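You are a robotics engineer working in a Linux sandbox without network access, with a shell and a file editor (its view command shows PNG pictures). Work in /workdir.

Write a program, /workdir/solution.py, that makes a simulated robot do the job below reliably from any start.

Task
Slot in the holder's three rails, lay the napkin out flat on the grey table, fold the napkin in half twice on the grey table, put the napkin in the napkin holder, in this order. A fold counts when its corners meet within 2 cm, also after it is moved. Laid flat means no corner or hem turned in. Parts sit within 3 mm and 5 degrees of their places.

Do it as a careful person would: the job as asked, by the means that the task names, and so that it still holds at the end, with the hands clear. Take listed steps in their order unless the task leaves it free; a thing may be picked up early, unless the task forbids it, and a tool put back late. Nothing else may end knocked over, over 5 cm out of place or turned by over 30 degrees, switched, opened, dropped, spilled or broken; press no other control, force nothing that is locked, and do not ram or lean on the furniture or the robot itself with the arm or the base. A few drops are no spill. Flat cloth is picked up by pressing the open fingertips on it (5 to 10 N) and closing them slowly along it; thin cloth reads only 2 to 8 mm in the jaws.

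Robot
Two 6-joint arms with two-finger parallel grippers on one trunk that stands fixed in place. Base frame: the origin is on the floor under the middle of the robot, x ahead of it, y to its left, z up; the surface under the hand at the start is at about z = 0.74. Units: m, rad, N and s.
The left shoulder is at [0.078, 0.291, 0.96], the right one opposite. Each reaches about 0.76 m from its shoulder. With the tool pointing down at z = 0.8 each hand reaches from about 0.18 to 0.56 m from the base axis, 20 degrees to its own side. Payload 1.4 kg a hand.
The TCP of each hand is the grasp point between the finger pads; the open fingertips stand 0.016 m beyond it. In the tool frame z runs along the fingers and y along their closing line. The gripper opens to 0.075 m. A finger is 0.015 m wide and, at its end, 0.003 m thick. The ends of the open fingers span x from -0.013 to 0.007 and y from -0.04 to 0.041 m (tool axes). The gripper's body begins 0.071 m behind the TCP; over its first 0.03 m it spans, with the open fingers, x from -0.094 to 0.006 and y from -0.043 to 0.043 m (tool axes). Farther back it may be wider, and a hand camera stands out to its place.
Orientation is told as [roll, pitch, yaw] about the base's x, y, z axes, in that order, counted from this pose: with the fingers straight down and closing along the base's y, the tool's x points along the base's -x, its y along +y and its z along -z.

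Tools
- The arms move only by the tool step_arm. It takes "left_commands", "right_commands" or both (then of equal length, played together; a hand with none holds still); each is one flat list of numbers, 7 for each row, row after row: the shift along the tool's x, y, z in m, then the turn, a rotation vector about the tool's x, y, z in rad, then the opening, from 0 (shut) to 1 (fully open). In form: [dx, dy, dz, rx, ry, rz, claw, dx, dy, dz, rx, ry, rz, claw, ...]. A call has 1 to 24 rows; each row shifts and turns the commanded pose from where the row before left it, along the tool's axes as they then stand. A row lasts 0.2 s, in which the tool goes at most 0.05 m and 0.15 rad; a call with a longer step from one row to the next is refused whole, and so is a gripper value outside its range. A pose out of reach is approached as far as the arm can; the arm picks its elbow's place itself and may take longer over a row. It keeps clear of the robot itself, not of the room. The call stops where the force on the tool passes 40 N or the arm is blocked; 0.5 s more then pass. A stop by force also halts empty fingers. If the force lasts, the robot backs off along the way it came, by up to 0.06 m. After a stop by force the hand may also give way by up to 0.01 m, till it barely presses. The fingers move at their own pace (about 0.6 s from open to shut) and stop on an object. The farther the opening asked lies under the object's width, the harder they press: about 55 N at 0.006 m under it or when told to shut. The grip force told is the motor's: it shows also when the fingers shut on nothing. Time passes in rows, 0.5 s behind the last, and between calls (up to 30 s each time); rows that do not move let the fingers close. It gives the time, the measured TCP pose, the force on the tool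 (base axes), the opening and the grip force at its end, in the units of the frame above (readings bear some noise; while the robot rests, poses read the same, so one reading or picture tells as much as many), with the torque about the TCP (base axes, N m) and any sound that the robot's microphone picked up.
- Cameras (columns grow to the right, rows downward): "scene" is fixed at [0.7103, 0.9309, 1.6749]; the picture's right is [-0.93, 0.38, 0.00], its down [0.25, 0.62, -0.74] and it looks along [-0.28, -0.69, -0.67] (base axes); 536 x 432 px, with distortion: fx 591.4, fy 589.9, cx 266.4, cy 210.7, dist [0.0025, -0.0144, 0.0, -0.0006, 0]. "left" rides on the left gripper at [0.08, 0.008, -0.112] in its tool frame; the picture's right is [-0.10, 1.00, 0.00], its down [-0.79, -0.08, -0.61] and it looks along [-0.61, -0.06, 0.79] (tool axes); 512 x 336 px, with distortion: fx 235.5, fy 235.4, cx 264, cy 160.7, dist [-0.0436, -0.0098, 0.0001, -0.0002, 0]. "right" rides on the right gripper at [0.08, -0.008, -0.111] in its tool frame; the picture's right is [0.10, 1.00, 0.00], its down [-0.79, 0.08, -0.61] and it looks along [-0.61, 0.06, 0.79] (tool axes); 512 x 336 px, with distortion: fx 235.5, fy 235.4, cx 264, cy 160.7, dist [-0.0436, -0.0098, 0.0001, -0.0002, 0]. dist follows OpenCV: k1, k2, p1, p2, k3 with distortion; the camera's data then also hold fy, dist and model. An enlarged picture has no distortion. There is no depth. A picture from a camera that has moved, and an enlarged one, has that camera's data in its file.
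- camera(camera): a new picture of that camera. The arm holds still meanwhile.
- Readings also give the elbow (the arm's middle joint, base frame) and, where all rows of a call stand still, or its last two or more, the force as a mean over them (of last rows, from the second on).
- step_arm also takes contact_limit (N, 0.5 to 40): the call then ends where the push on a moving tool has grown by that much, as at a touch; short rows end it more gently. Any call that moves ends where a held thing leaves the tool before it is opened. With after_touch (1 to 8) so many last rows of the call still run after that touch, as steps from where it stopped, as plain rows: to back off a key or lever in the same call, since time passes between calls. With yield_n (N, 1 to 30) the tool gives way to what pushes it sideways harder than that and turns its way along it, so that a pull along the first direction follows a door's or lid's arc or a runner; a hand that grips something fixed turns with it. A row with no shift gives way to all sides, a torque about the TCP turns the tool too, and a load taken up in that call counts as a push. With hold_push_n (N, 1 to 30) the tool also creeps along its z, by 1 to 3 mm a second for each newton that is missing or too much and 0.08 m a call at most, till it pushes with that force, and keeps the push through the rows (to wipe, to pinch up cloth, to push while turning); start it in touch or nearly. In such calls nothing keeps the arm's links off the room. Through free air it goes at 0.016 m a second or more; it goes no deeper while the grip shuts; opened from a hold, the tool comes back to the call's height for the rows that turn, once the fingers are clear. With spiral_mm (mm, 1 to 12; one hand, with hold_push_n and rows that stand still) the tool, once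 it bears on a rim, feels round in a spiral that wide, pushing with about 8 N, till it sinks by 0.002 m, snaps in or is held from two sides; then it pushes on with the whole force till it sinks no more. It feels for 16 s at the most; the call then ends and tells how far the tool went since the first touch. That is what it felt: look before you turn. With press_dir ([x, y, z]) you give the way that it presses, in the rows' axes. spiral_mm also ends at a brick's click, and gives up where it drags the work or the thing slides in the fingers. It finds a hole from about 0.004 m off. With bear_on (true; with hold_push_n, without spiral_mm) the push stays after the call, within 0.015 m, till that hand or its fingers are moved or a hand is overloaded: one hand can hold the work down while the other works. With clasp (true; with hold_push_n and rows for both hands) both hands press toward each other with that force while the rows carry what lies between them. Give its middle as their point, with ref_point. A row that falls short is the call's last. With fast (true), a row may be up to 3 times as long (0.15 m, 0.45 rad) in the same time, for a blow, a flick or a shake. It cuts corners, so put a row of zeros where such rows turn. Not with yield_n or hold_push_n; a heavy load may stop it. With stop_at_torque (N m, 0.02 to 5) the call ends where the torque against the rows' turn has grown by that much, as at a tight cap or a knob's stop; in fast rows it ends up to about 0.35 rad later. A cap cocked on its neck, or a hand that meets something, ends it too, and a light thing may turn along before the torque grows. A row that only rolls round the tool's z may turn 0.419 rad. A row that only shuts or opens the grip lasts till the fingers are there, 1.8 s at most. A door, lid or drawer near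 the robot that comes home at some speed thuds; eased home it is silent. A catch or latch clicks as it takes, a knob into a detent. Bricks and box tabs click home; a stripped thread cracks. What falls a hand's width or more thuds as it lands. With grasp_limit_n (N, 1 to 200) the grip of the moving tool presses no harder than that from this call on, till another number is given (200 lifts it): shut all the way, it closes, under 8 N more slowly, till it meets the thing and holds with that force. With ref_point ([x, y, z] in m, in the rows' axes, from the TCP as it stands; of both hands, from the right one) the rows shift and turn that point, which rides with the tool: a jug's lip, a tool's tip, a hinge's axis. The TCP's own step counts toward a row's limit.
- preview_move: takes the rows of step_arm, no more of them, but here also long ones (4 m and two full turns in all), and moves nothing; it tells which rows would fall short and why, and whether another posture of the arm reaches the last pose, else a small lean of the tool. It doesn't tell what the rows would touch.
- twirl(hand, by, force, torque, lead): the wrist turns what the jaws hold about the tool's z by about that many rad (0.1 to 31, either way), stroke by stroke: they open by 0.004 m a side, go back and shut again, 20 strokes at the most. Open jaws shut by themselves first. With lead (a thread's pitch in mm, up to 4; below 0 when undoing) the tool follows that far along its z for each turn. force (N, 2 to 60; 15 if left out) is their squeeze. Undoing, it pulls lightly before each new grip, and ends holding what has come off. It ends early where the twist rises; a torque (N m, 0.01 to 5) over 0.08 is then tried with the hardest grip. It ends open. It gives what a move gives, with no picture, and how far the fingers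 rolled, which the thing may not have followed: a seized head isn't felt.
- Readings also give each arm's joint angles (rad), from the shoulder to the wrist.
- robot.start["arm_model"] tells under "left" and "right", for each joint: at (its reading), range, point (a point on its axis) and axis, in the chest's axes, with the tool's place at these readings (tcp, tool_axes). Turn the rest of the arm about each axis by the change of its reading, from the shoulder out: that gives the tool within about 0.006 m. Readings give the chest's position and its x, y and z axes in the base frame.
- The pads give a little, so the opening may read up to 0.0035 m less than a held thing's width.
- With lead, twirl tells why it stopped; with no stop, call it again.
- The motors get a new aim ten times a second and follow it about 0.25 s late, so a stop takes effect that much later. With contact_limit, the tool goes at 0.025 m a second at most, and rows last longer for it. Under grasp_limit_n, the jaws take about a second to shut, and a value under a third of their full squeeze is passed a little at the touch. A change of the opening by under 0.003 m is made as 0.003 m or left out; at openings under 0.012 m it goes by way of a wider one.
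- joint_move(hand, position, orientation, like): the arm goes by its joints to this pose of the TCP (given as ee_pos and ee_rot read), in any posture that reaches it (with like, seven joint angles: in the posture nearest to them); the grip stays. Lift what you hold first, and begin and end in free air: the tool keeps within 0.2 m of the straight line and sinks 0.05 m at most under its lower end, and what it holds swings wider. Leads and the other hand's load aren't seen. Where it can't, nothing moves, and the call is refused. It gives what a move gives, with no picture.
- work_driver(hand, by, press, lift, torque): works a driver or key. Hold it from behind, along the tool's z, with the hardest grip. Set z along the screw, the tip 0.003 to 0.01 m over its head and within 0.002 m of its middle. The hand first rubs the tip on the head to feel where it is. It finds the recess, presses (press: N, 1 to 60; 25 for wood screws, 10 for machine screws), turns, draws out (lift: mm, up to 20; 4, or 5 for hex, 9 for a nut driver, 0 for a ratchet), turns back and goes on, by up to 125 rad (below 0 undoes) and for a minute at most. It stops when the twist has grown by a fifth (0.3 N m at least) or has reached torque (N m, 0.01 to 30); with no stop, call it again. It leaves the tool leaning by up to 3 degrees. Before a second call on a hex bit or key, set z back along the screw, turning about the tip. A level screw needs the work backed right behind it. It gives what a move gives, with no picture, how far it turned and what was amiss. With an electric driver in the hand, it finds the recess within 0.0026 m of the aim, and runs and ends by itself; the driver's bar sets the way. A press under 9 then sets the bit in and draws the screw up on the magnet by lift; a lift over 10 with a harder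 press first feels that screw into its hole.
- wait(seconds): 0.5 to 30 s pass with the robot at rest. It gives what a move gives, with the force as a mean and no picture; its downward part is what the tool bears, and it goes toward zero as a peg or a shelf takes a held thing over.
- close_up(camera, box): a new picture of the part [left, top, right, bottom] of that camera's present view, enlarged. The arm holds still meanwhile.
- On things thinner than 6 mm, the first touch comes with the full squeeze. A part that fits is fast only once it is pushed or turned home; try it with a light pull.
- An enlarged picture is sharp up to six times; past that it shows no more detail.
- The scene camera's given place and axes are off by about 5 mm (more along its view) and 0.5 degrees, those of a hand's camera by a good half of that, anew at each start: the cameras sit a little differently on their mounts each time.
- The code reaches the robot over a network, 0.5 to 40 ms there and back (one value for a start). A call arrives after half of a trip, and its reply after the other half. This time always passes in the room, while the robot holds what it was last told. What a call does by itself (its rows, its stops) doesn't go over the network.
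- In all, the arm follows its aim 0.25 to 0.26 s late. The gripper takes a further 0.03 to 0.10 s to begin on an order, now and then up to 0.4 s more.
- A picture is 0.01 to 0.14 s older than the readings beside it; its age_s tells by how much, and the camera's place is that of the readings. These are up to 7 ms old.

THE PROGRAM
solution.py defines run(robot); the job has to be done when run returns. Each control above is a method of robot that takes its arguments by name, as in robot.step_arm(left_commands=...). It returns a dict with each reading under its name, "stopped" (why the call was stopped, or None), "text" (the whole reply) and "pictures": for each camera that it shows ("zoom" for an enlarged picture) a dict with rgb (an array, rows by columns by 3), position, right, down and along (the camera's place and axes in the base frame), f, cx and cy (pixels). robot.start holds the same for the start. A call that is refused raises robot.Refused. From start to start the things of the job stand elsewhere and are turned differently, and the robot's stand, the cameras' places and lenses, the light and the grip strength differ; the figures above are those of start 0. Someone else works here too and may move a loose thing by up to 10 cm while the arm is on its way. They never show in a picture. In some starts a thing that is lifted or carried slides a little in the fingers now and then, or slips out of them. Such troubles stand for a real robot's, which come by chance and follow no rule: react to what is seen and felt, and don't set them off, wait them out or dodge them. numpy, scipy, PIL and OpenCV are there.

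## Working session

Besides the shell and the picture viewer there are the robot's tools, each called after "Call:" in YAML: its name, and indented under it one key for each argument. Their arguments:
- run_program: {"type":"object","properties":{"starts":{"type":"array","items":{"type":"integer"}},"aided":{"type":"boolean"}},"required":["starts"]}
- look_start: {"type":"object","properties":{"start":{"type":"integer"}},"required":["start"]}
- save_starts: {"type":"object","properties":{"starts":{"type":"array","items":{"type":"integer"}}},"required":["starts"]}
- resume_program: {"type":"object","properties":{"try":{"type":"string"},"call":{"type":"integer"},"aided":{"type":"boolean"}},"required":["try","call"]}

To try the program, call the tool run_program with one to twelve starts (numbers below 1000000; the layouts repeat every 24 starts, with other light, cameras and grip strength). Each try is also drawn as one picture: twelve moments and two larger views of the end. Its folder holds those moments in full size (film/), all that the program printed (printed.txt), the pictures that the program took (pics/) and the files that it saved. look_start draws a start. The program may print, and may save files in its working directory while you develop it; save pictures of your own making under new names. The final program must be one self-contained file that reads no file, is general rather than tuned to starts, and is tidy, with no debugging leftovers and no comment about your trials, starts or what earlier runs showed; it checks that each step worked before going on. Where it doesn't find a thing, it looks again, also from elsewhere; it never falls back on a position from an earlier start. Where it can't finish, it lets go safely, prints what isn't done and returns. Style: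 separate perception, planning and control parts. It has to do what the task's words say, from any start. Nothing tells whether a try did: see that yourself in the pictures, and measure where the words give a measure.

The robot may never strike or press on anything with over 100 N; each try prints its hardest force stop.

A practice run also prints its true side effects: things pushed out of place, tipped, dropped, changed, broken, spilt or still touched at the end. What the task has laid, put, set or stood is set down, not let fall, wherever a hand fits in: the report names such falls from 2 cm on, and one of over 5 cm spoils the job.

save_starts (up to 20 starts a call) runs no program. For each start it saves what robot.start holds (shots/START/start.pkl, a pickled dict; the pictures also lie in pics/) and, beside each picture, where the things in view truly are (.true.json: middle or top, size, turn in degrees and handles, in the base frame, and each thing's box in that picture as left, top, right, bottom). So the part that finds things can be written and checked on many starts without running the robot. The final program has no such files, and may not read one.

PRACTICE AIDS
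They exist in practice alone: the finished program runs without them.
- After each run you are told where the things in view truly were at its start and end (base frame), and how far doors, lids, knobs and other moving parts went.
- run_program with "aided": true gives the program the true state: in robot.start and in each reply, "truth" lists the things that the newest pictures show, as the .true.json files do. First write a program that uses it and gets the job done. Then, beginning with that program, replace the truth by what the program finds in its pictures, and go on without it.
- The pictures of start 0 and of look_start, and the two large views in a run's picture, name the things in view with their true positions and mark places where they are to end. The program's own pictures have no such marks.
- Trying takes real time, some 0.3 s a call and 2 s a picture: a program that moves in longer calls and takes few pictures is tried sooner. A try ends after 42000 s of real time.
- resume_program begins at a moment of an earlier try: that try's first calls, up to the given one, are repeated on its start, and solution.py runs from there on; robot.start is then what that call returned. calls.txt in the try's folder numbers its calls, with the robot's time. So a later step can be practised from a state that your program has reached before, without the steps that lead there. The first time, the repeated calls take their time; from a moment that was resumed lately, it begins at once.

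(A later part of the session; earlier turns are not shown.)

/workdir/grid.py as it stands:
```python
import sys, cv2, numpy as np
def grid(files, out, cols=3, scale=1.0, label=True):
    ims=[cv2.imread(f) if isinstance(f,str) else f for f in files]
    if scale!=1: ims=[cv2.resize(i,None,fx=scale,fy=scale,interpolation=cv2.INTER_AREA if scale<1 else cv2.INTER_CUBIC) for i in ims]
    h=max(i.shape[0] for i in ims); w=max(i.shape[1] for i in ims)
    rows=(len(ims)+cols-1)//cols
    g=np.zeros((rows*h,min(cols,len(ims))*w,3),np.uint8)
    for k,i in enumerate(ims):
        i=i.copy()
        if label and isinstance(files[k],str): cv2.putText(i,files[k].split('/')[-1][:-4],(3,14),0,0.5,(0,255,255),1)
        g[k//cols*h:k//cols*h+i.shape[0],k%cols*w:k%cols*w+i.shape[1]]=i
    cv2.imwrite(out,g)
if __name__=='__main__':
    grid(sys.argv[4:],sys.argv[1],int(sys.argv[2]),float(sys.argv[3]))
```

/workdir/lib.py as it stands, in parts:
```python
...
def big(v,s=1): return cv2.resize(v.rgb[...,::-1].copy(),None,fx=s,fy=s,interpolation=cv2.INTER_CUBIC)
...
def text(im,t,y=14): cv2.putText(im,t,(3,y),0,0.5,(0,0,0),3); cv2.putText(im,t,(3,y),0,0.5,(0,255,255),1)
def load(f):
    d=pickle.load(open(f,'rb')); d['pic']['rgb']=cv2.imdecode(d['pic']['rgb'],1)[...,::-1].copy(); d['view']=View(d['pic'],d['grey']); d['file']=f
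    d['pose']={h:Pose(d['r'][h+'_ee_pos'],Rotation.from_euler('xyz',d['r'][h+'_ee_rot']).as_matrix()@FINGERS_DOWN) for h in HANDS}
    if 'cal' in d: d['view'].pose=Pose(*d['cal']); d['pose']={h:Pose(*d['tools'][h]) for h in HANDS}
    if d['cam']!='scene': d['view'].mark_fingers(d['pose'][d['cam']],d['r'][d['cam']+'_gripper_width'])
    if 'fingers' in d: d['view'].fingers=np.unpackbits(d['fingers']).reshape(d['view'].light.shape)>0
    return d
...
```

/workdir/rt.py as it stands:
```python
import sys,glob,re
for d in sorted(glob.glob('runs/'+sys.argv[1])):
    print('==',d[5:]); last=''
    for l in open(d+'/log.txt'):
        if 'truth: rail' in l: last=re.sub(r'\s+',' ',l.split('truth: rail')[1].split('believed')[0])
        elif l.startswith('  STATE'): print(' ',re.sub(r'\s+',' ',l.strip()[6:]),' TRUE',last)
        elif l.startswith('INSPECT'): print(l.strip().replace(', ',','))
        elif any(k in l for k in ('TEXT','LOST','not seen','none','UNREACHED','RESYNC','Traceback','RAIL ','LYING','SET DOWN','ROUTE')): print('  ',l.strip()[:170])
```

Call:
run_program:
  starts: [49,51,54,55,58,63,65,69]
  aided: true

```text
start 49: the program ran to its end; ended at 143 s after 89 calls; force stops 0; side effects: none; picture: runs/024_start49/film.png
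truly, at the start (base frame, m): rhinestone rail middle [0.287, 0.23, 0.752], turned -85.0 degrees; rhinestone rail middle [0.336, 0.361, 0.752], turned -96.0 degrees; rhinestone rail middle [0.384, 0.341, 0.752], turned -88.0 degrees; napkin middle [0.424, -0.054, 0.756], its own corners [[0.466, -0.03, 0.741], [0.476, -0.049, 0.758], [0.451, -0.188, 0.741], [0.314, -0.009, 0.741]], 33% lying open; grey table top [0.595, 0.03, 0.74], turned -90.0 degrees; napkin holder top [0.54, 0.305, 0.748], turned -90.0 degrees; napkin holder middle [0.54, 0.305, 0.766], turned -90.0 degrees; little drawer middle [0.344, 0.555, 0.755], turned -90.0 degrees; little drawer middle [0.499, 0.515, 0.755], turned -90.0 degrees; little drawer middle [0.344, 0.68, 0.755], turned -90.0 degrees
truly, at the end (base frame, m): rhinestone rail middle [0.287, 0.23, 0.752], turned -85.0 degrees; rhinestone rail middle [0.336, 0.361, 0.752], turned -96.0 degrees; rhinestone rail middle [0.597, 0.352, 0.754], turned -50.0 degrees; napkin middle [0.424, -0.054, 0.756], its own corners [[0.466, -0.03, 0.741], [0.476, -0.049, 0.758], [0.451, -0.188, 0.741], [0.314, -0.009, 0.741]], 33% lying open; grey table top [0.595, 0.03, 0.74], turned -90.0 degrees; napkin holder top [0.54, 0.305, 0.748], turned -90.0 degrees; little drawer middle [0.344, 0.555, 0.755], turned -90.0 degrees; red tape gun middle [0.449, -0.476, 0.769], turned 10.0 degrees; little drawer middle [0.499, 0.516, 0.755], turned -91.0 degrees; brown carton left bottom flap middle [0.358, -0.665, 0.748], turned to 0.0 degrees (shut 90.0, open 0.0); napkin holder middle [0.54, 0.305, 0.766], turned -90.0 degrees; brown carton front bottom flap middle [0.354, -0.69, 0.742], turned to 0.0 degrees (shut 90.0, open 0.0); brown carton left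 wall middle [0.445, -0.665, 0.748], turned to 2.0 degrees (shut 90.0, open 0.0); brown carton middle [0.445, -0.69, 0.742], turned -90.0 degrees; brown carton left top flap middle [0.533, -0.665, 0.748], turned to 0.0 degrees (shut 90.0, open 0.0); brown carton front top flap middle [0.537, -0.69, 0.742], turned to 0.0 degrees (shut 90.0, open 0.0)
truly, parts that move: brown carton left bottom flap turns from 90 (shut) to 0 (open) degrees: 0 at the start, 0 to 0 on the way, 0 at the end; brown carton front bottom flap turns from 90 (shut) to 0 (open) degrees: 0 at the start, 0 to 0 on the way, 0 at the end; brown carton left wall turns from 90 (shut) to 0 (open) degrees: 2 at the start, 2 to 2 on the way, 2 at the end; brown carton left top flap turns from 90 (shut) to 0 (open) degrees: 0 at the start, 0 to 0 on the way, 0 at the end; brown carton front top flap turns from 90 (shut) to 0 (open) degrees: 0 at the start, 0 to 0 on the way, 0 at the end

start 51: the program ran to its end; ended at 265 s after 128 calls; force stops 0; side effects: none; picture: runs/024_start51/film.png
truly, at the start (base frame, m): rhinestone rail middle [0.255, 0.262, 0.752], turned -94.0 degrees; rhinestone rail middle [0.207, 0.322, 0.752], turned 90.0 degrees; rhinestone rail middle [0.297, 0.345, 0.752], turned 89.0 degrees; napkin middle [0.425, -0.049, 0.754], its own corners [[0.468, -0.017, 0.741], [0.518, -0.084, 0.741], [0.451, -0.183, 0.741], [0.314, 0.034, 0.741]], 36% lying open; grey table top [0.545, 0.03, 0.74], turned -90.0 degrees; napkin holder top [0.49, 0.305, 0.748], turned -90.0 degrees; napkin holder middle [0.49, 0.305, 0.766], turned -90.0 degrees; little drawer middle [0.449, 0.515, 0.755], turned -90.0 degrees; little drawer middle [0.294, 0.555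, 0.755], turned -90.0 degrees; chest top middle [0.455, 0.658, 0.755], turned -90.0 degrees; little drawer middle [0.294, 0.68, 0.755], turned -90.0 degrees
truly, at the end (base frame, m): rhinestone rail middle [0.255, 0.262, 0.752], turned -94.0 degrees; rhinestone rail middle [0.207, 0.322, 0.752], turned 90.0 degrees; rhinestone rail middle [0.407, 0.348, 0.754], turned 86.0 degrees; napkin middle [0.425, -0.049, 0.754], its own corners [[0.468, -0.017, 0.741], [0.518, -0.084, 0.741], [0.451, -0.183, 0.741], [0.314, 0.034, 0.741]], 36% lying open; grey table top [0.545, 0.03, 0.74], turned -90.0 degrees; napkin holder top [0.49, 0.305, 0.748], turned -90.0 degrees; red tape gun middle [0.399, -0.476, 0.769], turned 10.0 degrees; little drawer middle [0.294, 0.555, 0.755], turned -90.0 degrees; little drawer middle [0.449, 0.515, 0.755], turned -90.0 degrees; napkin holder middle [0.49, 0.305, 0.766], turned -90.0 degrees; brown carton left bottom flap middle [0.308, -0.665, 0.748], turned to 0.0 degrees (shut 90.0, open 0.0); little drawer middle [0.294, 0.68, 0.755], turned -90.0 degrees; brown carton left wall middle [0.395, -0.665, 0.748], turned to 2.0 degrees (shut 90.0, open 0.0); brown carton front bottom flap middle [0.304, -0.69, 0.742], turned to 0.0 degrees (shut 90.0, open 0.0); brown carton middle [0.395, -0.69, 0.742], turned -90.0 degrees; brown carton left top flap middle [0.483, -0.665, 0.748], turned to 0.0 degrees (shut 90.0, open 0.0)
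truly, parts that move: brown carton left bottom flap turns from 90 (shut) to 0 (open) degrees: 0 at the start, 0 to 0 on the way, 0 at the end; brown carton left wall turns from 90 (shut) to 0 (open) degrees: 2 at the start, 2 to 2 on the way, 2 at the end; brown carton front bottom flap turns from 90 (shut) to 0 (open) degrees: 0 at the start, 0 to 0 on the way, 0 at the end; brown carton left top flap turns from 90 (shut) to 0 (open) degrees: 0 at the start, 0 to 0 on the way, 0 at the end

start 54: the program ran to its end; ended at 238 s after 166 calls; force stops 0; side effects: none; picture: runs/024_start54/film.png
truly, at the start (base frame, m): rhinestone rail middle [0.229, 0.191, 0.752], turned 97.0 degrees; rhinestone rail middle [0.286, 0.133, 0.752], turned -93.0 degrees; rhinestone rail middle [0.339, 0.021, 0.752], turned -90.0 degrees; napkin middle [0.435, -0.24, 0.757], its own corners [[0.47, -0.215, 0.741], [0.519, -0.275, 0.741], [0.443, -0.365, 0.741], [0.34, -0.149, 0.742]], 32% lying open; grey table top [0.545, -0.17, 0.74], turned -90.0 degrees; napkin holder top [0.49, 0.105, 0.748], turned -90.0 degrees; napkin holder middle [0.49, 0.105, 0.766], turned -90.0 degrees; little drawer middle [0.294, 0.355, 0.755], turned -90.0 degrees; little drawer middle [0.449, 0.315, 0.755], turned -90.0 degrees
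truly, at the end (base frame, m): rhinestone rail middle [0.479, 0.223, 0.76], turned -178.0 degrees; rhinestone rail middle [0.6, 0.112, 0.76], turned -88.0 degrees; rhinestone rail middle [0.348, 0.019, 0.746], turned -88.0 degrees; napkin middle [0.435, -0.24, 0.757], its own corners [[0.47, -0.215, 0.741], [0.519, -0.275, 0.741], [0.443, -0.365, 0.741], [0.34, -0.149, 0.742]], 32% lying open; grey table top [0.545, -0.17, 0.74], turned -90.0 degrees; napkin holder top [0.484, 0.108, 0.748], turned -88.0 degrees; little drawer middle [0.294, 0.48, 0.755], turned -90.0 degrees; little drawer middle [0.294, 0.355, 0.755], turned -90.0 degrees; chest top middle [0.455, 0.458, 0.755], turned -90.0 degrees; little drawer middle [0.449, 0.315, 0.755], turned -90.0 degrees; red tape gun middle [0.399, -0.676, 0.769], turned 10.0 degrees; chest leaflet middle [0.694, 0.48, 0.873], turned -90.0 degrees; napkin holder middle [0.484, 0.108, 0.766], turned -88.0 degrees

start 55: the program ran to its end; ended at 301 s after 228 calls; force stops 0; side effects: none; picture: runs/024_start55/film.png
truly, at the start (base frame, m): rhinestone rail middle [0.203, 0.166, 0.752], turned -91.0 degrees; rhinestone rail middle [0.236, 0.188, 0.752], turned -92.0 degrees; rhinestone rail middle [0.274, 0.16, 0.752], turned -93.0 degrees; napkin middle [0.356, -0.144, 0.757], its own corners [[0.411, -0.12, 0.741], [0.461, -0.184, 0.754], [0.333, -0.252, 0.746], [0.279, -0.039, 0.741]], 34% lying open; grey table top [0.495, -0.07, 0.74], turned -90.0 degrees; napkin holder top [0.44, 0.205, 0.748], turned -90.0 degrees; napkin holder middle [0.44, 0.205, 0.766], turned -90.0 degrees; little drawer middle [0.399, 0.415, 0.755], turned -90.0 degrees; little drawer middle [0.244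, 0.455, 0.755], turned -90.0 degrees
truly, at the end (base frame, m): rhinestone rail middle [0.439, 0.091, 0.76], turned 0.0 degrees; rhinestone rail middle [0.44, 0.32, 0.76], turned 0.0 degrees; rhinestone rail middle [0.554, 0.204, 0.76], turned -90.0 degrees; napkin middle [0.356, -0.144, 0.757], its own corners [[0.411, -0.12, 0.741], [0.461, -0.184, 0.754], [0.333, -0.252, 0.746], [0.279, -0.039, 0.741]], 34% lying open; grey table top [0.495, -0.07, 0.74], turned -90.0 degrees; napkin holder top [0.44, 0.205, 0.748], turned -90.0 degrees; little drawer middle [0.244, 0.455, 0.755], turned -90.0 degrees; little drawer middle [0.399, 0.415, 0.755], turned -90.0 degrees; red tape gun middle [0.349, -0.576, 0.769], turned 10.0 degrees; little drawer middle [0.244, 0.58, 0.755], turned -90.0 degrees; chest top middle [0.405, 0.558, 0.755], turned -90.0 degrees; napkin holder middle [0.44, 0.205, 0.766], turned -90.0 degrees; chest base middle [0.395, 0.73, 0.812], turned -90.0 degrees; chest leaflet middle [0.644, 0.58, 0.873], turned -90.0 degrees; brown carton left wall middle [0.345, -0.765, 0.748], turned to 2.0 degrees (shut 90.0, open 0.0); brown carton left bottom flap middle [0.258, -0.765, 0.748], turned to 0.0 degrees (shut 90.0, open 0.0)
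truly, parts that move: brown carton left top flap turns from 90 (shut) to 0 (open) degrees: 0 at the start, 0 to 0 on the way, 0 at the end; brown carton left bottom flap turns from 90 (shut) to 0 (open) degrees: 0 at the start, 0 to 0 on the way, 0 at the end; brown carton left wall turns from 90 (shut) to 0 (open) degrees: 2 at the start, 2 to 2 on the way, 2 at the end

start 58: the program ran to its end; ended at 216 s after 150 calls; force stops 0; side effects: none; picture: runs/024_start58/film.png
truly, at the start (base frame, m): rhinestone rail middle [0.191, 0.121, 0.752], turned -86.0 degrees; rhinestone rail middle [0.231, 0.157, 0.752], turned -89.0 degrees; rhinestone rail middle [0.271, 0.048, 0.752], turned -91.0 degrees; napkin middle [0.432, -0.236, 0.757], its own corners [[0.458, -0.187, 0.741], [0.526, -0.209, 0.751], [0.45, -0.307, 0.751], [0.31, -0.251, 0.741]], 33% lying open; grey table top [0.495, -0.12, 0.74], turned -90.0 degrees; napkin holder top [0.44, 0.155, 0.748], turned -90.0 degrees; napkin holder middle [0.44, 0.155, 0.766], turned -90.0 degrees; little drawer middle [0.399, 0.365, 0.755], turned -90.0 degrees; little drawer middle [0.244, 0.405, 0.755], turned -90.0 degrees
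truly, at the end (base frame, m): rhinestone rail middle [0.439, 0.27, 0.76], turned 0.0 degrees; rhinestone rail middle [0.554, 0.155, 0.76], turned -90.0 degrees; rhinestone rail middle [0.285, 0.094, 0.752], turned -123.0 degrees; napkin middle [0.432, -0.236, 0.757], its own corners [[0.458, -0.187, 0.741], [0.526, -0.209, 0.751], [0.45, -0.307, 0.751], [0.31, -0.251, 0.741]], 33% lying open; grey table top [0.495, -0.12, 0.74], turned -90.0 degrees; napkin holder top [0.44, 0.155, 0.748], turned -90.0 degrees; little drawer middle [0.244, 0.405, 0.755], turned -90.0 degrees; little drawer middle [0.399, 0.365, 0.755], turned -90.0 degrees; little drawer middle [0.244, 0.53, 0.755], turned -90.0 degrees; chest top middle [0.405, 0.508, 0.755], turned -90.0 degrees; red tape gun middle [0.349, -0.626, 0.769], turned 10.0 degrees; chest base middle [0.395, 0.68, 0.812], turned -90.0 degrees; napkin holder middle [0.44, 0.155, 0.766], turned -90.0 degrees; chest leaflet middle [0.643, 0.53, 0.873], turned -90.0 degrees; pearl cap middle [0.255, 0.78, 0.753], turned -90.0 degrees; pearl cap middle [0.205, 0.78, 0.753], turned -90.0 degrees
truly, parts that move: brown carton left wall turns from 90 (shut) to 0 (open) degrees: 2 at the start, 2 to 2 on the way, 2 at the end

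start 63: the program ran to its end; ended at 410 s after 314 calls; force stops 0; side effects: none; picture: runs/024_start63/film.png
truly, at the start (base frame, m): rhinestone rail middle [0.294, 0.213, 0.752], turned 87.0 degrees; rhinestone rail middle [0.337, 0.145, 0.752], turned -87.0 degrees; rhinestone rail middle [0.392, 0.243, 0.752], turned -90.0 degrees; napkin middle [0.465, -0.202, 0.759], its own corners [[0.488, -0.161, 0.741], [0.555, -0.208, 0.741], [0.455, -0.322, 0.741], [0.35, -0.16, 0.741]], 30% lying open; grey table top [0.595, -0.12, 0.74], turned -90.0 degrees; napkin holder top [0.54, 0.155, 0.748], turned -90.0 degrees; napkin holder middle [0.54, 0.155, 0.766], turned -90.0 degrees; little drawer middle [0.344, 0.405, 0.755], turned -90.0 degrees; little drawer middle [0.499, 0.365, 0.755], turned -90.0 degrees
truly, at the end (base frame, m): rhinestone rail middle [0.54, 0.038, 0.77], turned 179.0 degrees; rhinestone rail middle [0.655, 0.154, 0.76], turned -90.0 degrees; rhinestone rail middle [0.539, 0.27, 0.76], turned 0.0 degrees; napkin middle [0.465, -0.202, 0.759], its own corners [[0.488, -0.161, 0.741], [0.555, -0.208, 0.741], [0.455, -0.322, 0.741], [0.35, -0.16, 0.741]], 30% lying open; grey table top [0.595, -0.12, 0.74], turned -90.0 degrees; napkin holder top [0.54, 0.155, 0.748], turned -90.0 degrees; little drawer middle [0.344, 0.405, 0.755], turned -90.0 degrees; little drawer middle [0.344, 0.53, 0.755], turned -90.0 degrees; little drawer middle [0.5, 0.365, 0.755], turned -90.0 degrees; chest top middle [0.505, 0.508, 0.755], turned -90.0 degrees; red tape gun middle [0.449, -0.626, 0.769], turned 10.0 degrees; napkin holder middle [0.54, 0.155, 0.766], turned -90.0 degrees
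truly, parts that move: brown carton left bottom flap turns from 90 (shut) to 0 (open) degrees: 0 at the start, 0 to 0 on the way, 0 at the end

start 65: the program ran to its end; ended at 218 s after 168 calls; force stops 0; side effects: none; picture: runs/024_start65/film.png
truly, at the start (base frame, m): rhinestone rail middle [0.241, 0.255, 0.752], turned -90.0 degrees; rhinestone rail middle [0.327, 0.306, 0.752], turned -88.0 degrees; rhinestone rail middle [0.209, 0.189, 0.752], turned -92.0 degrees; napkin middle [0.368, -0.181, 0.756], its own corners [[0.387, -0.126, 0.741], [0.464, -0.155, 0.742], [0.461, -0.286, 0.741], [0.244, -0.162, 0.741]], 35% lying open; grey table top [0.545, -0.02, 0.74], turned -90.0 degrees; napkin holder top [0.49, 0.255, 0.748], turned -90.0 degrees; napkin holder middle [0.49, 0.255, 0.766], turned -90.0 degrees; little drawer middle [0.449, 0.465, 0.755], turned -90.0 degrees; little drawer middle [0.294, 0.505, 0.755], turned -90.0 degrees
truly, at the end (base frame, m): rhinestone rail middle [0.489, 0.37, 0.76], turned 0.0 degrees; rhinestone rail middle [0.605, 0.255, 0.76], turned -90.0 degrees; rhinestone rail middle [0.489, 0.141, 0.76], turned 0.0 degrees; napkin middle [0.368, -0.181, 0.756], its own corners [[0.387, -0.126, 0.741], [0.464, -0.155, 0.742], [0.461, -0.286, 0.741], [0.244, -0.162, 0.741]], 35% lying open; grey table top [0.545, -0.02, 0.74], turned -90.0 degrees; napkin holder top [0.49, 0.255, 0.748], turned -90.0 degrees; little drawer middle [0.294, 0.505, 0.755], turned -90.0 degrees; red tape gun middle [0.399, -0.526, 0.769], turned 10.0 degrees; little drawer middle [0.449, 0.465, 0.755], turned -90.0 degrees; little drawer middle [0.294, 0.63, 0.755], turned -90.0 degrees; chest top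 middle [0.455, 0.608, 0.755], turned -90.0 degrees; napkin holder middle [0.49, 0.255, 0.766], turned -90.0 degrees; brown carton left bottom flap middle [0.308, -0.715, 0.748], turned to 0.0 degrees (shut 90.0, open 0.0); brown carton left wall middle [0.395, -0.715, 0.748], turned to 2.0 degrees (shut 90.0, open 0.0); brown carton front bottom flap middle [0.304, -0.74, 0.742], turned to 0.0 degrees (shut 90.0, open 0.0); brown carton middle [0.395, -0.74, 0.742], turned -90.0 degrees
truly, parts that move: brown carton left bottom flap turns from 90 (shut) to 0 (open) degrees: 0 at the start, 0 to 0 on the way, 0 at the end; brown carton left wall turns from 90 (shut) to 0 (open) degrees: 2 at the start, 2 to 2 on the way, 2 at the end; brown carton left top flap turns from 90 (shut) to 0 (open) degrees: 0 at the start, 0 to 0 on the way, 0 at the end; brown carton front bottom flap turns from 90 (shut) to 0 (open) degrees: 0 at the start, 0 to 0 on the way, 0 at the end; brown carton front top flap turns from 90 (shut) to 0 (open) degrees: 0 at the start, 0 to 0 on the way, 0 at the end

start 69: the program ran to its end; ended at 218 s after 123 calls; force stops 0; side effects: none; picture: runs/024_start69/film.png
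truly, at the start (base frame, m): rhinestone rail middle [0.302, 0.084, 0.752], turned 91.0 degrees; rhinestone rail middle [0.333, 0.155, 0.752], turned -90.0 degrees; rhinestone rail middle [0.378, 0.103, 0.752], turned 93.0 degrees; napkin middle [0.406, -0.195, 0.757], its own corners [[0.448, -0.163, 0.741], [0.479, -0.184, 0.766], [0.408, -0.353, 0.741], [0.323, -0.108, 0.741]], 34% lying open; grey table top [0.595, -0.12, 0.74], turned -90.0 degrees; napkin holder top [0.54, 0.155, 0.748], turned -90.0 degrees; little drawer middle [0.344, 0.405, 0.755], turned -90.0 degrees; little drawer middle [0.344, 0.53, 0.755], turned -90.0 degrees; chest top middle [0.505, 0.508, 0.755], turned -90.0 degrees; little drawer middle [0.499, 0.365, 0.755], turned -90.0 degrees; chest base middle [0.495, 0.68, 0.812], turned -90.0 degrees; pearl cap middle [0.305, 0.78, 0.753], turned -90.0 degrees; pearl cap middle [0.355, 0.78, 0.753], turned -90.0 degrees; grooved post middle [0.425, 0.805, 0.807], turned -90.0 degrees; napkin holder middle [0.54, 0.155, 0.766], turned -90.0 degrees; pearl cap middle [0.305, 0.83, 0.753], turned -90.0 degrees
truly, at the end (base frame, m): rhinestone rail middle [0.292, 0.082, 0.746], turned 92.0 degrees; rhinestone rail middle [0.335, 0.155, 0.752], turned -88.0 degrees; rhinestone rail middle [0.316, 0.043, 0.752], turned 93.0 degrees; napkin middle [0.406, -0.195, 0.757], its own corners [[0.448, -0.163, 0.741], [0.479, -0.184, 0.766], [0.408, -0.353, 0.741], [0.323, -0.108, 0.741]], 34% lying open; grey table top [0.595, -0.12, 0.74], turned -90.0 degrees; napkin holder top [0.54, 0.155, 0.748], turned -90.0 degrees; little drawer middle [0.344, 0.405, 0.755], turned -90.0 degrees; little drawer middle [0.499, 0.365, 0.755], turned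 -90.0 degrees; red tape gun middle [0.449, -0.626, 0.769], turned 10.0 degrees; napkin holder middle [0.54, 0.155, 0.766], turned -90.0 degrees
```

```bash
cd /workdir && python3 rt.py '024_*' | cut -c1-190
```

```text
== 024_start49
INSPECT [[nan,nan],[nan,nan],[nan,nan]] seated 0 strays 0 TRUE [[-253,-75,12,0],[-204,56,12,0],[-156,36,12,0]]
   UNREACHED left [0.6515 0.3812 0.837 ] (0.01462235200803993, 2.3784534859480466)
   UNREACHED left [0.6516 0.3828 0.8168] (0.011497028427593496, 2.411062542866027)
   TEXT left hand out of reach, approached as far as the arm can: row 2 (row 2: the arm is stretched; short by 0.009 m and 0.035 rad)
   TEXT stopped in row 2 (left hand): the held thing left the tool; the commanded pose is now the measured one
   LOST 0.0
INSPECT [[nan,nan],[nan,nan],[nan,nan]] seated 0 strays 1 TRUE [[-253,-75,12,0],[-204,56,12,0],[57,47,14,90]]
   aim: none 0.8857142857142857
INSPECT [[nan,nan],[nan,0.7],[nan,nan]] seated 0 strays 1 TRUE [[-253,-75,12,0],[-204,56,12,0],[57,47,14,90]]
   aim: none 0.8642857142857143
INSPECT [[nan,nan],[nan,-1.0],[nan,nan]] seated 0 strays 1 TRUE [[-253,-75,12,0],[-204,56,12,0],[57,47,14,90]]
   aim: none 0.8714285714285714
INSPECT [[nan,nan],[nan,nan],[nan,nan]] seated 0 strays 1 TRUE [[-253,-75,12,0],[-204,56,12,0],[57,47,14,90]]
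   aim: none 0.8714285714285714
INSPECT [[nan,nan],[nan,nan],[nan,nan]] seated 0 strays 1 TRUE [[-253,-75,12,0],[-204,56,12,0],[57,47,14,90]]
   aim: none 0.8642857142857143
INSPECT [[nan,nan],[nan,nan],[nan,nan]] seated 0 strays 1 TRUE [[-253,-75,12,0],[-204,56,12,0],[57,47,14,90]]
   aim: none 0.8642857142857143
INSPECT [[nan,nan],[nan,nan],[nan,nan]] seated 0 strays 1 TRUE [[-253,-75,12,0],[-204,56,12,0],[57,47,14,90]]
   aim: none 0.8785714285714286
INSPECT [[nan,nan],[nan,-0.6],[nan,nan]] seated 0 strays 1 TRUE [[-253,-75,12,0],[-204,56,12,0],[57,47,14,90]]
   aim: none 0.8785714285714286
INSPECT [[nan,nan],[nan,nan],[nan,nan]] seated 0 strays 1 TRUE [[-253,-75,12,0],[-204,56,12,0],[57,47,14,90]]
   aim: none 0.8857142857142857
INSPECT [[nan,nan],[nan,nan],[nan,nan]] seated 0 strays 1 TRUE [[-253,-75,12,0],[-204,56,12,0],[57,47,14,90]]
   aim: none 0.8785714285714286
INSPECT [[nan,nan],[nan,nan],[nan,nan]] seated 0 strays 1 TRUE [[-253,-75,12,0],[-204,56,12,0],[57,47,14,90]]
   aim: none 0.8357142857142857
   RAIL halt the rails are not all slotted in
== 024_start51
INSPECT [[nan,nan],[nan,nan],[nan,nan]] seated 0 strays 0 TRUE [[-235,-43,12,0],[-283,17,12,0],[-193,40,12,0]]
INSPECT [[nan,nan],[nan,nan],[nan,nan]] seated 0 strays 0 TRUE [[-235,-43,12,0],[-283,17,12,0],[-83,43,14,90]]
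   LYING [([0.404, 0.352], -94, np.float32(0.78))]
   aim: none 0.4144144144144144
INSPECT [[nan,nan],[nan,nan],[nan,nan]] seated 0 strays 0 TRUE [[-235,-43,12,0],[-283,17,12,0],[-83,43,14,90]]
   LYING [([0.402, 0.351], -96, np.float32(0.78))]
   aim: none 0.40707964601769914
INSPECT [[nan,nan],[nan,nan],[nan,nan]] seated 0 strays 0 TRUE [[-235,-43,12,0],[-283,17,12,0],[-83,43,14,90]]
   LYING [([0.402, 0.352], -94, np.float32(0.78))]
   aim: none 0.42342342342342343
INSPECT [[nan,nan],[nan,nan],[nan,nan]] seated 0 strays 0 TRUE [[-235,-43,12,0],[-283,17,12,0],[-83,43,14,90]]
   LYING [([0.404, 0.351], -94, np.float32(0.78))]
   aim: none 0.48672566371681414
INSPECT [[nan,nan],[nan,nan],[nan,nan]] seated 0 strays 0 TRUE [[-235,-43,12,0],[-283,17,12,0],[-83,43,14,90]]
   LYING [([0.403, 0.352], -94, np.float32(0.78))]
   aim: none 0.4247787610619469
INSPECT [[nan,nan],[nan,nan],[nan,nan]] seated 0 strays 0 TRUE [[-235,-43,12,0],[-283,17,12,0],[-83,43,14,90]]
   LYING [([0.401, 0.352], -94, np.float32(0.78))]
   aim: none 0.4336283185840708
INSPECT [[nan,nan],[nan,nan],[nan,nan]] seated 0 strays 0 TRUE [[-235,-43,12,0],[-283,17,12,0],[-83,43,14,90]]
   LYING [([0.401, 0.352], -94, np.float32(0.78))]
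   aim: none 0.4690265486725664
INSPECT [[nan,nan],[nan,nan],[nan,nan]] seated 0 strays 0 TRUE [[-235,-43,12,0],[-283,17,12,0],[-83,43,14,90]]
   LYING [([0.401, 0.352], -94, np.float32(0.77))]
   aim: none 0.46017699115044247
INSPECT [[nan,nan],[nan,nan],[nan,nan]] seated 0 strays 0 TRUE [[-235,-43,12,0],[-283,17,12,0],[-83,43,14,90]]
   LYING [([0.4, 0.352], -94, np.float32(0.78))]
   aim: none 0.5132743362831859
INSPECT [[nan,nan],[nan,nan],[nan,nan]] seated 0 strays 0 TRUE [[-235,-43,12,0],[-283,17,12,0],[-83,43,14,90]]
   LYING [([0.403, 0.352], -94, np.float32(0.77))]
   aim: none 0.45045045045045046
INSPECT [[nan,nan],[nan,nan],[nan,nan]] seated 0 strays 0 TRUE [[-235,-43,12,0],[-283,17,12,0],[-83,43,14,90]]
   LYING [([0.402, 0.351], -94, np.float32(0.79))]
   aim: none 0.46017699115044247
INSPECT [[nan,nan],[nan,nan],[nan,nan]] seated 0 strays 0 TRUE [[-235,-43,12,0],[-283,17,12,0],[-83,43,14,90]]
   LYING [([0.399, 0.352], -94, np.float32(0.77))]
   aim: none 0.4690265486725664
   RAIL halt the rails are not all slotted in
== 024_start54
INSPECT [[nan,nan],[nan,nan],[nan,nan]] seated 0 strays 0 TRUE [[-261,86,12,0],[-204,28,12,0],[-151,-84,12,0]]
INSPECT [[nan,nan],[nan,nan],[nan,nan]] seated 0 strays 0 TRUE [[-261,86,12,0],[-204,28,12,0],[-140,-85,6,90]]
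   LYING []
  far wedged [ 1. 0.3 19.7] [-13.5 0.9 1. ] [10.5, 0.0, 5.6] 0.0112  TRUE  [114. -2. 42.] yaw -90.0 tilt 14 [0.759, 0.804] 
INSPECT [[-11.4,-9.5],[nan,nan],[nan,nan]] seated 0 strays 1 TRUE [[-261,86,12,0],[111,-2,35,8],[-140,-85,6,90]]
   SET DOWN [0.32  0.045 0.752] 1.5707963267948966
INSPECT [[nan,nan],[nan,nan],[nan,nan]] seated 0 strays 0 TRUE [[-252,92,12,0],[-179,-40,12,0],[-139,-84,6,90]]
   LYING []
  far wedged [ 1. 0. 15.9] [-12.4 -0.4 1.1] [9.4, -1.5, 3.5] 0.0109  TRUE  [116. -0. 36.] yaw -86.0 tilt 13 [0.76, 0.793] 
INSPECT [[-1.8,-2.0],[nan,nan],[nan,nan]] seated 1 strays 0 TRUE [[-252,92,12,0],[116,0,20,0],[-139,-84,6,90]]
   LYING []
   hold not seen w 0.0109 holder left agree 101 [ 3.7  1.  -3.4 13.3  0.8 -0.5]
  left wedged [ 0.9 -1.1 12.3] [12.6 -1.6 -0.6] [-4.3, -1.5, 4.3] 0.0109  TRUE  [ -1. 116. 32.] yaw -178.0 tilt 12 [0.759, 0.785] 
INSPECT [[2.1,0.8],[1.4,0.6],[nan,nan]] seated 2 strays 0 TRUE [[-1,115,20,0],[116,0,20,0],[-139,-84,6,90]]
   LYING []
   LYING []
   LYING []
   LYING []
   LYING []
   RAIL halt a rail was not found
== 024_start55
INSPECT [[nan,nan],[nan,nan],[nan,nan]] seated 0 strays 0 TRUE [[-237,-39,12,0],[-204,-17,12,0],[-166,-45,12,0]]
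  far wedged [-0.5 0.3 14.7] [-11.7 0.1 0.7] [5.2, 0.6, 2.0] 0.0109  TRUE  [114. 0. 38.] yaw -89.0 tilt 12 [0.764, 0.792] 
INSPECT [[1.0,-0.4],[nan,nan],[nan,nan]] seated 1 strays 0 TRUE [[-237,-39,12,0],[-204,-17,12,0],[114,-1,20,0]]
   hold not seen w 0.0109 holder left agree 102 [-4.7  1.5 -1.4  9.4 -7.9  7.3]
  left wedged [-1.4 0.6 15.2] [12.4 -0.9 -1.7] [-8.8, -4.9, 6.4] 0.0109  TRUE  [ 0. 115. 37.] yaw -1.0 tilt 13 [0.763, 0.792] 
INSPECT [[-5.4,nan],[nan,-3.9],[nan,nan]] seated 0 strays 2 TRUE [[-238,-39,12,0],[0,113,30,6],[114,-1,20,0]]
   SET DOWN [0.32  0.045 0.752] 3.141592653589793
INSPECT [[2.2,0.7],[nan,nan],[nan,nan]] seated 1 strays 0 TRUE [[-238,-39,12,0],[-126,-154,12,0],[114,-1,20,0]]
   TEXT stopped in row 9 (left hand): the held thing left the tool; the commanded pose is now the measured one
   LOST 0.0
INSPECT [[2.1,0.9],[nan,nan],[nan,nan]] seated 1 strays 0 TRUE [[-238,-39,12,0],[-48,-15,14,90],[114,-1,20,0]]
   LYING [([0.389, 0.195], -178, np.float32(0.67))]
   aim: none 0.33043478260869563
   SET DOWN [0.32  0.045 0.752] 3.141592653589793
INSPECT [[2.7,1.9],[nan,nan],[nan,nan]] seated 1 strays 0 TRUE [[-238,-39,12,0],[-110,-165,12,0],[114,-1,20,0]]
  left wedged [ 1. -0.4 8.9] [12.1 -1.7 -0.4] [-5.4, -5.5, 5.8] 0.0109  TRUE  [ -1. 117. 32.] yaw 0.0 tilt 12 [0.759, 0.785] 
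INSPECT [[2.1,1.2],[-0.1,0.1],[nan,nan]] seated 2 strays 0 TRUE [[-238,-39,12,0],[0,115,20,0],[114,-1,20,0]]
  right wedged [1.2 0.6 9.6] [-12.7 -1.2 0.3] [-1.5, 6.0, 4.9] 0.0111  TRUE  [ -1. -117. 34.] yaw 0.0 tilt 13 [0.759, 0.789] 
INSPECT [[2.8,2.2],[0.6,0.6],[-2.7,-2.6]] seated 3 strays 0 TRUE [[-1,-114,20,0],[0,115,20,0],[114,-1,20,0]]
   RAIL done
== 024_start58
INSPECT [[nan,nan],[nan,nan],[nan,nan]] seated 0 strays 0 TRUE [[-249,-34,12,0],[-209,2,12,0],[-169,-107,12,0]]
   LYING []
   TEXT stopped in row 5 (left hand): the held thing left the tool; the commanded pose is now the measured one
   LOST 0.0
INSPECT [[nan,nan],[nan,nan],[nan,nan]] seated 0 strays 0 TRUE [[-249,-34,12,0],[-209,2,12,0],[-155,-61,12,94]]
   LYING []
   hold not seen w 0.0109 holder far agree 35 [-1.  -4.7 -1.8 -1.1 -1.9  5.6]
  far wedged [-1.3 -1.4 14.6] [-11.7 0.6 1.5] [8.5, 0.6, 2.0] 0.0109  TRUE  [115. 0. 37.] yaw -89.0 tilt 12 [0.761, 0.792] 
INSPECT [[-2.0,-2.0],[nan,nan],[nan,nan]] seated 1 strays 0 TRUE [[-249,-34,12,0],[114,0,20,0],[-155,-61,12,94]]
   LYING []
   LYING []
   LYING []
   LYING []
   TEXT left hand out of reach, approached as far as the arm can: row 2 (row 2: the arm would meet the robot's body; short by 0.009 m and 0.0 rad)
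   RESYNC left [0. 2. 0. 1. 0. 0.] 128.4
   TEXT left hand out of reach, approached as far as the arm can: row 1 (row 1: the arm would meet the robot's body; short by 0.012 m and 0.017 rad)
   RESYNC left [0. 2. 2. 0. 0. 0.] 129.9
  left wedged [ 2.8 1.6 26.7] [13.7 -1.5 0.1] [-4.7, -1.5, 10.7] 0.0109  TRUE  [ 1. 111. 39.] yaw 0.0 tilt 14 [0.766, 0.793] 
  left wedged [ 0.2 6.5 24.1] [14.2 -1.1 -1.8] [-5.6, -2.7, 8.5] 0.0109  TRUE  [ 0. 104. 31.] yaw -4.0 tilt 15 [0.748, 0.794] 
  left wedged [ 3. 1. 26.1] [13.5 -1.3 -0.2] [-6.3, -1.7, 9.2] 0.0109  TRUE  [ 0. 111. 39.] yaw -1.0 tilt 13 [0.766, 0.793] 
INSPECT [[-2.1,-1.2],[-1.4,-0.3],[nan,nan]] seated 2 strays 0 TRUE [[-1,115,20,0],[114,0,20,0],[-155,-61,12,94]]
   LYING []
   LYING []
   LYING []
   LYING []
   LYING []
   RAIL halt a rail was not found
== 024_start63
INSPECT [[nan,nan],[nan,nan],[nan,nan]] seated 0 strays 0 TRUE [[-246,58,12,0],[-203,-10,12,0],[-148,88,12,0]]
INSPECT [[nan,nan],[nan,nan],[nan,nan]] seated 0 strays 1 TRUE [[-246,58,12,0],[-203,-10,12,0],[-67,88,33,7]]
   SET DOWN [0.3203 0.045  0.752 ] 1.5707963267948966
INSPECT [[nan,nan],[nan,nan],[nan,nan]] seated 0 strays 0 TRUE [[-246,58,12,0],[-196,-10,12,0],[-219,-105,12,0]]
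  far wedged [-0.6 2.2 12.5] [-19.1 -0.3 -0.2] [10.5, -0.4, 2.6] 0.0109  TRUE  [112. -1. 34.] yaw -90.0 tilt 19 [0.76, 0.787] 
INSPECT [[2.1,1.9],[nan,nan],[nan,nan]] seated 1 strays 0 TRUE [[-246,58,12,0],[115,-1,20,0],[-219,-105,12,0]]
  left wedged [ 0.8 -0.7 10.7] [12.5 -1. -0.2] [-7.9, -2.7, 2.2] 0.0109  TRUE  [ -1. 117. 33.] yaw 0.0 tilt 12 [0.759, 0.787] 
INSPECT [[1.3,1.0],[-0.4,-0.5],[nan,nan]] seated 2 strays 0 TRUE [[-246,58,12,0],[115,-1,20,0],[-1,115,20,0]]
  right wedged [-0.4 -3.3 16.5] [11.2 -0.3 -1.1] [-5.9, 0.9, 3.7] 0.0109  TRUE  [ 1. -115. 39.] yaw 178.0 tilt 11 [0.766, 0.792] 
INSPECT [[1.7,1.7],[-0.4,-0.4],[6.0,3.6]] seated 2 strays 1 TRUE [[0,-118,30,6],[115,-1,20,0],[-1,115,20,0]]
INSPECT [[-3.4,-3.4],[-1.4,-1.1],[6.1,4.7]] seated 1 strays 2 TRUE [[0,-118,30,6],[115,-1,20,0],[-1,115,20,0]]
   SET DOWN [0.3212 0.045  0.752 ] 1.5707963267948966
INSPECT [[2.4,2.2],[0.1,0.1],[nan,nan]] seated 2 strays 0 TRUE [[-221,-125,12,0],[115,-1,20,0],[-1,115,20,0]]
   hold not seen w 0.0109 holder right agree 13 [-5.   0.3 -0.   0.8 -0.9 -5.5]
  right wedged [-1.9 -2.3 16.5] [11.6 -0.2 -0.6] [-2.9, -1.7, 3.5] 0.0109  TRUE  [ 1. -114. 39.] yaw 179.0 tilt 11 [0.765, 0.792] 
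INSPECT [[2.3,2.2],[-0.5,-0.6],[5.2,1.6]] seated 2 strays 1 TRUE [[0,-116,30,7],[115,-1,20,0],[-1,115,20,0]]
   SET DOWN [0.3189 0.045  0.752 ] 1.5707963267948966
INSPECT [[1.3,1.2],[-0.5,-0.4],[nan,nan]] seated 2 strays 0 TRUE [[-223,-104,12,0],[115,-1,20,0],[-1,115,20,0]]
  right wedged [-1.2 0.8 13.8] [11.1 -1. -1.2] [-6.9, 0.3, 2.9] 0.0109  TRUE  [ 1. -115. 39.] yaw 178.0 tilt 11 [0.766, 0.792] 
INSPECT [[2.0,1.8],[-0.5,-0.6],[6.0,3.1]] seated 2 strays 1 TRUE [[0,-117,30,6],[115,-1,20,0],[-1,115,20,0]]
   TEXT stopped in row 4 (left hand): the held thing left the tool; the commanded pose is now the measured one
   LOST 0.0
INSPECT [[2.0,1.4],[-0.3,-0.5],[5.8,3.9]] seated 2 strays 1 TRUE [[0,-119,30,6],[115,-1,20,0],[-1,115,20,0]]
   SET DOWN [0.3177 0.045  0.752 ] 1.5707963267948966
INSPECT [[0.9,0.4],[-0.7,-0.7],[nan,nan]] seated 2 strays 0 TRUE [[-226,-108,12,0],[115,-1,20,0],[-1,115,20,0]]
   hold not seen w 0.0109 holder right agree 15 [-5.4 -0.4  0.   0.9 -1.3 -9. ]
  right wedged [-1.5 -2.9 15.4] [11.5 -0.3 -0.6] [-10.2, 2.5, 3.9] 0.0109  TRUE  [ 1. -115. 39.] yaw 179.0 tilt 11 [0.765, 0.792] 
   RAIL halt the rails are not all slotted in
== 024_start65
INSPECT [[nan,nan],[nan,nan],[nan,nan]] seated 0 strays 0 TRUE [[-249,0,12,0],[-163,51,12,0],[-281,-66,12,0]]
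   hold not seen w 0.0109 holder far agree 57 [ 0.9 -0.6  1.2 -7.8  3.3  5.3]
  far wedged [ 0.5 0.4 14.2] [-12. -0.1 0.8] [8.7, 2.0, 1.5] 0.0109  TRUE  [114. 0. 36.] yaw -89.0 tilt 12 [0.759, 0.792] 
INSPECT [[1.8,1.4],[nan,nan],[nan,nan]] seated 1 strays 0 TRUE [[-249,0,12,0],[114,0,20,0],[-281,-66,12,0]]
   hold not seen w 0.0109 holder left agree 107 [ 2.3  1.4 -0.1  0.6  4.1  8.5]
  left wedged [ 0.7 -1.3 11.3] [11.7 -1.1 -0.2] [-8.7, -5.8, 2.5] 0.0109  TRUE  [ -1. 117. 32.] yaw 0.0 tilt 12 [0.759, 0.785] 
INSPECT [[0.8,0.3],[-0.6,-0.4],[nan,nan]] seated 2 strays 0 TRUE [[-1,115,20,0],[114,0,20,0],[-281,-66,12,0]]
  right wedged [ 1.6 0.9 12. ] [-11.7 -1.5 0.5] [-8.6, 7.2, 3.1] 0.0109  TRUE  [ -1. -117. 33.] yaw 0.0 tilt 12 [0.759, 0.788] 
INSPECT [[-2.9,-3.5],[-0.4,-1.3],[0.4,-0.2]] seated 2 strays 1 TRUE [[-1,115,20,0],[114,0,20,0],[0,-114,20,0]]
   SET DOWN [0.32  0.045 0.752] 1.5707963267948966
INSPECT [[nan,nan],[0.3,-0.8],[0.2,-0.7]] seated 2 strays 0 TRUE [[-1,115,20,0],[-183,-209,12,0],[-1,-114,20,0]]
   hold not seen w 0.0109 holder far agree 39 [-1.4  3.7  0.8 -4.8  4.4 -9.5]
  far wedged [ 0.5 -0.1 10.7] [-12.4 -1.2 0.5] [11.8, 0.4, 0.1] 0.0109  TRUE  [113. 1. 33.] yaw -90.0 tilt 13 [0.759, 0.788] 
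INSPECT [[-2.5,-2.5],[-0.7,-1.3],[0.2,-0.3]] seated 3 strays 0 TRUE [[-1,115,20,0],[115,0,20,0],[-1,-114,20,0]]
   RAIL done
== 024_start69
INSPECT [[nan,nan],[nan,nan],[nan,nan]] seated 0 strays 0 TRUE [[-238,-71,12,0],[-207,0,12,0],[-162,-52,12,0]]
INSPECT [[nan,nan],[nan,nan],[nan,nan]] seated 0 strays 1 TRUE [[-238,-71,12,0],[-207,0,12,0],[-88,-53,21,30]]
   SET DOWN [0.3164 0.045  0.752 ] 1.5707963267948966
INSPECT [[nan,nan],[nan,nan],[nan,nan]] seated 0 strays 0 TRUE [[-248,-73,6,90],[-205,0,12,0],[-224,-112,12,0]]
   LYING [([0.299, 0.082], -86, np.float32(0.68))]
   aim: none 0.5
INSPECT [[nan,nan],[nan,nan],[nan,nan]] seated 0 strays 0 TRUE [[-248,-73,6,90],[-205,0,12,0],[-224,-112,12,0]]
   LYING [([0.301, 0.082], -86, np.float32(0.69))]
   aim: none 0.49572649572649574
INSPECT [[nan,nan],[nan,nan],[nan,nan]] seated 0 strays 0 TRUE [[-248,-73,6,90],[-205,0,12,0],[-224,-112,12,0]]
   LYING [([0.301, 0.08], -86, np.float32(0.66))]
   aim: none 0.5
INSPECT [[nan,nan],[nan,nan],[nan,nan]] seated 0 strays 0 TRUE [[-248,-73,6,90],[-205,0,12,0],[-224,-112,12,0]]
   LYING [([0.299, 0.082], -86, np.float32(0.67))]
   aim: none 0.40707964601769914
INSPECT [[nan,nan],[nan,nan],[nan,nan]] seated 0 strays 0 TRUE [[-248,-73,6,90],[-205,0,12,0],[-224,-112,12,0]]
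   LYING [([0.301, 0.081], -86, np.float32(0.69))]
   aim: none 0.5
INSPECT [[nan,nan],[nan,nan],[nan,nan]] seated 0 strays 0 TRUE [[-248,-73,6,90],[-205,0,12,0],[-224,-112,12,0]]
   LYING [([0.299, 0.082], -86, np.float32(0.69))]
   aim: none 0.49557522123893805
INSPECT [[nan,nan],[nan,nan],[nan,nan]] seated 0 strays 0 TRUE [[-248,-73,6,90],[-205,0,12,0],[-224,-112,12,0]]
   LYING [([0.299, 0.082], -84, np.float32(0.67))]
   aim: none 0.38596491228070173
INSPECT [[nan,nan],[nan,nan],[nan,nan]] seated 0 strays 0 TRUE [[-248,-73,6,90],[-205,0,12,0],[-224,-112,12,0]]
   LYING [([0.299, 0.08], -86, np.float32(0.67))]
   aim: none 0.39823008849557523
INSPECT [[nan,nan],[nan,nan],[nan,nan]] seated 0 strays 0 TRUE [[-248,-73,6,90],[-205,0,12,0],[-224,-112,12,0]]
   LYING [([0.301, 0.082], -86, np.float32(0.67))]
   aim: none 0.4956521739130435
INSPECT [[nan,nan],[nan,nan],[nan,nan]] seated 0 strays 0 TRUE [[-248,-73,6,90],[-205,0,12,0],[-224,-112,12,0]]
   LYING [([0.299, 0.08], -86, np.float32(0.66))]
   aim: none 0.49557522123893805
INSPECT [[nan,nan],[nan,nan],[nan,nan]] seated 0 strays 0 TRUE [[-248,-73,6,90],[-205,0,12,0],[-224,-112,12,0]]
   LYING [([0.301, 0.082], -86, np.float32(0.7))]
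   aim: none 0.5
   RAIL halt the rails are not all slotted in
```

```bash
cd /workdir && python3 - <<'E'
from lib import *
def nth(run,tag,k):
    F=[f for f in sorted(glob.glob(f'runs/024_start{run}/rec/*.pkl')) if pickle.load(open(f,'rb'))['tag']==tag]; return F[k]
ims=[]
for r,t,k in ((49,'inspect',1),(49,'aim',2),(51,'inspect',1),(51,'aim',2),(54,'inspect',1),(54,'rails',1),(58,'inspect',1),(58,'rails',1),(69,'aim',4),(55,'inspect',-1),(65,'inspect',3),(63,'inspect',-1)):
    f=nth(r,t,k); d=load(f); im=big(d['view'],1.1); text(im,f[14:]); ims.append(im)
grid(ims,'view/a.png',3)
E
```

```text
(no output)
```

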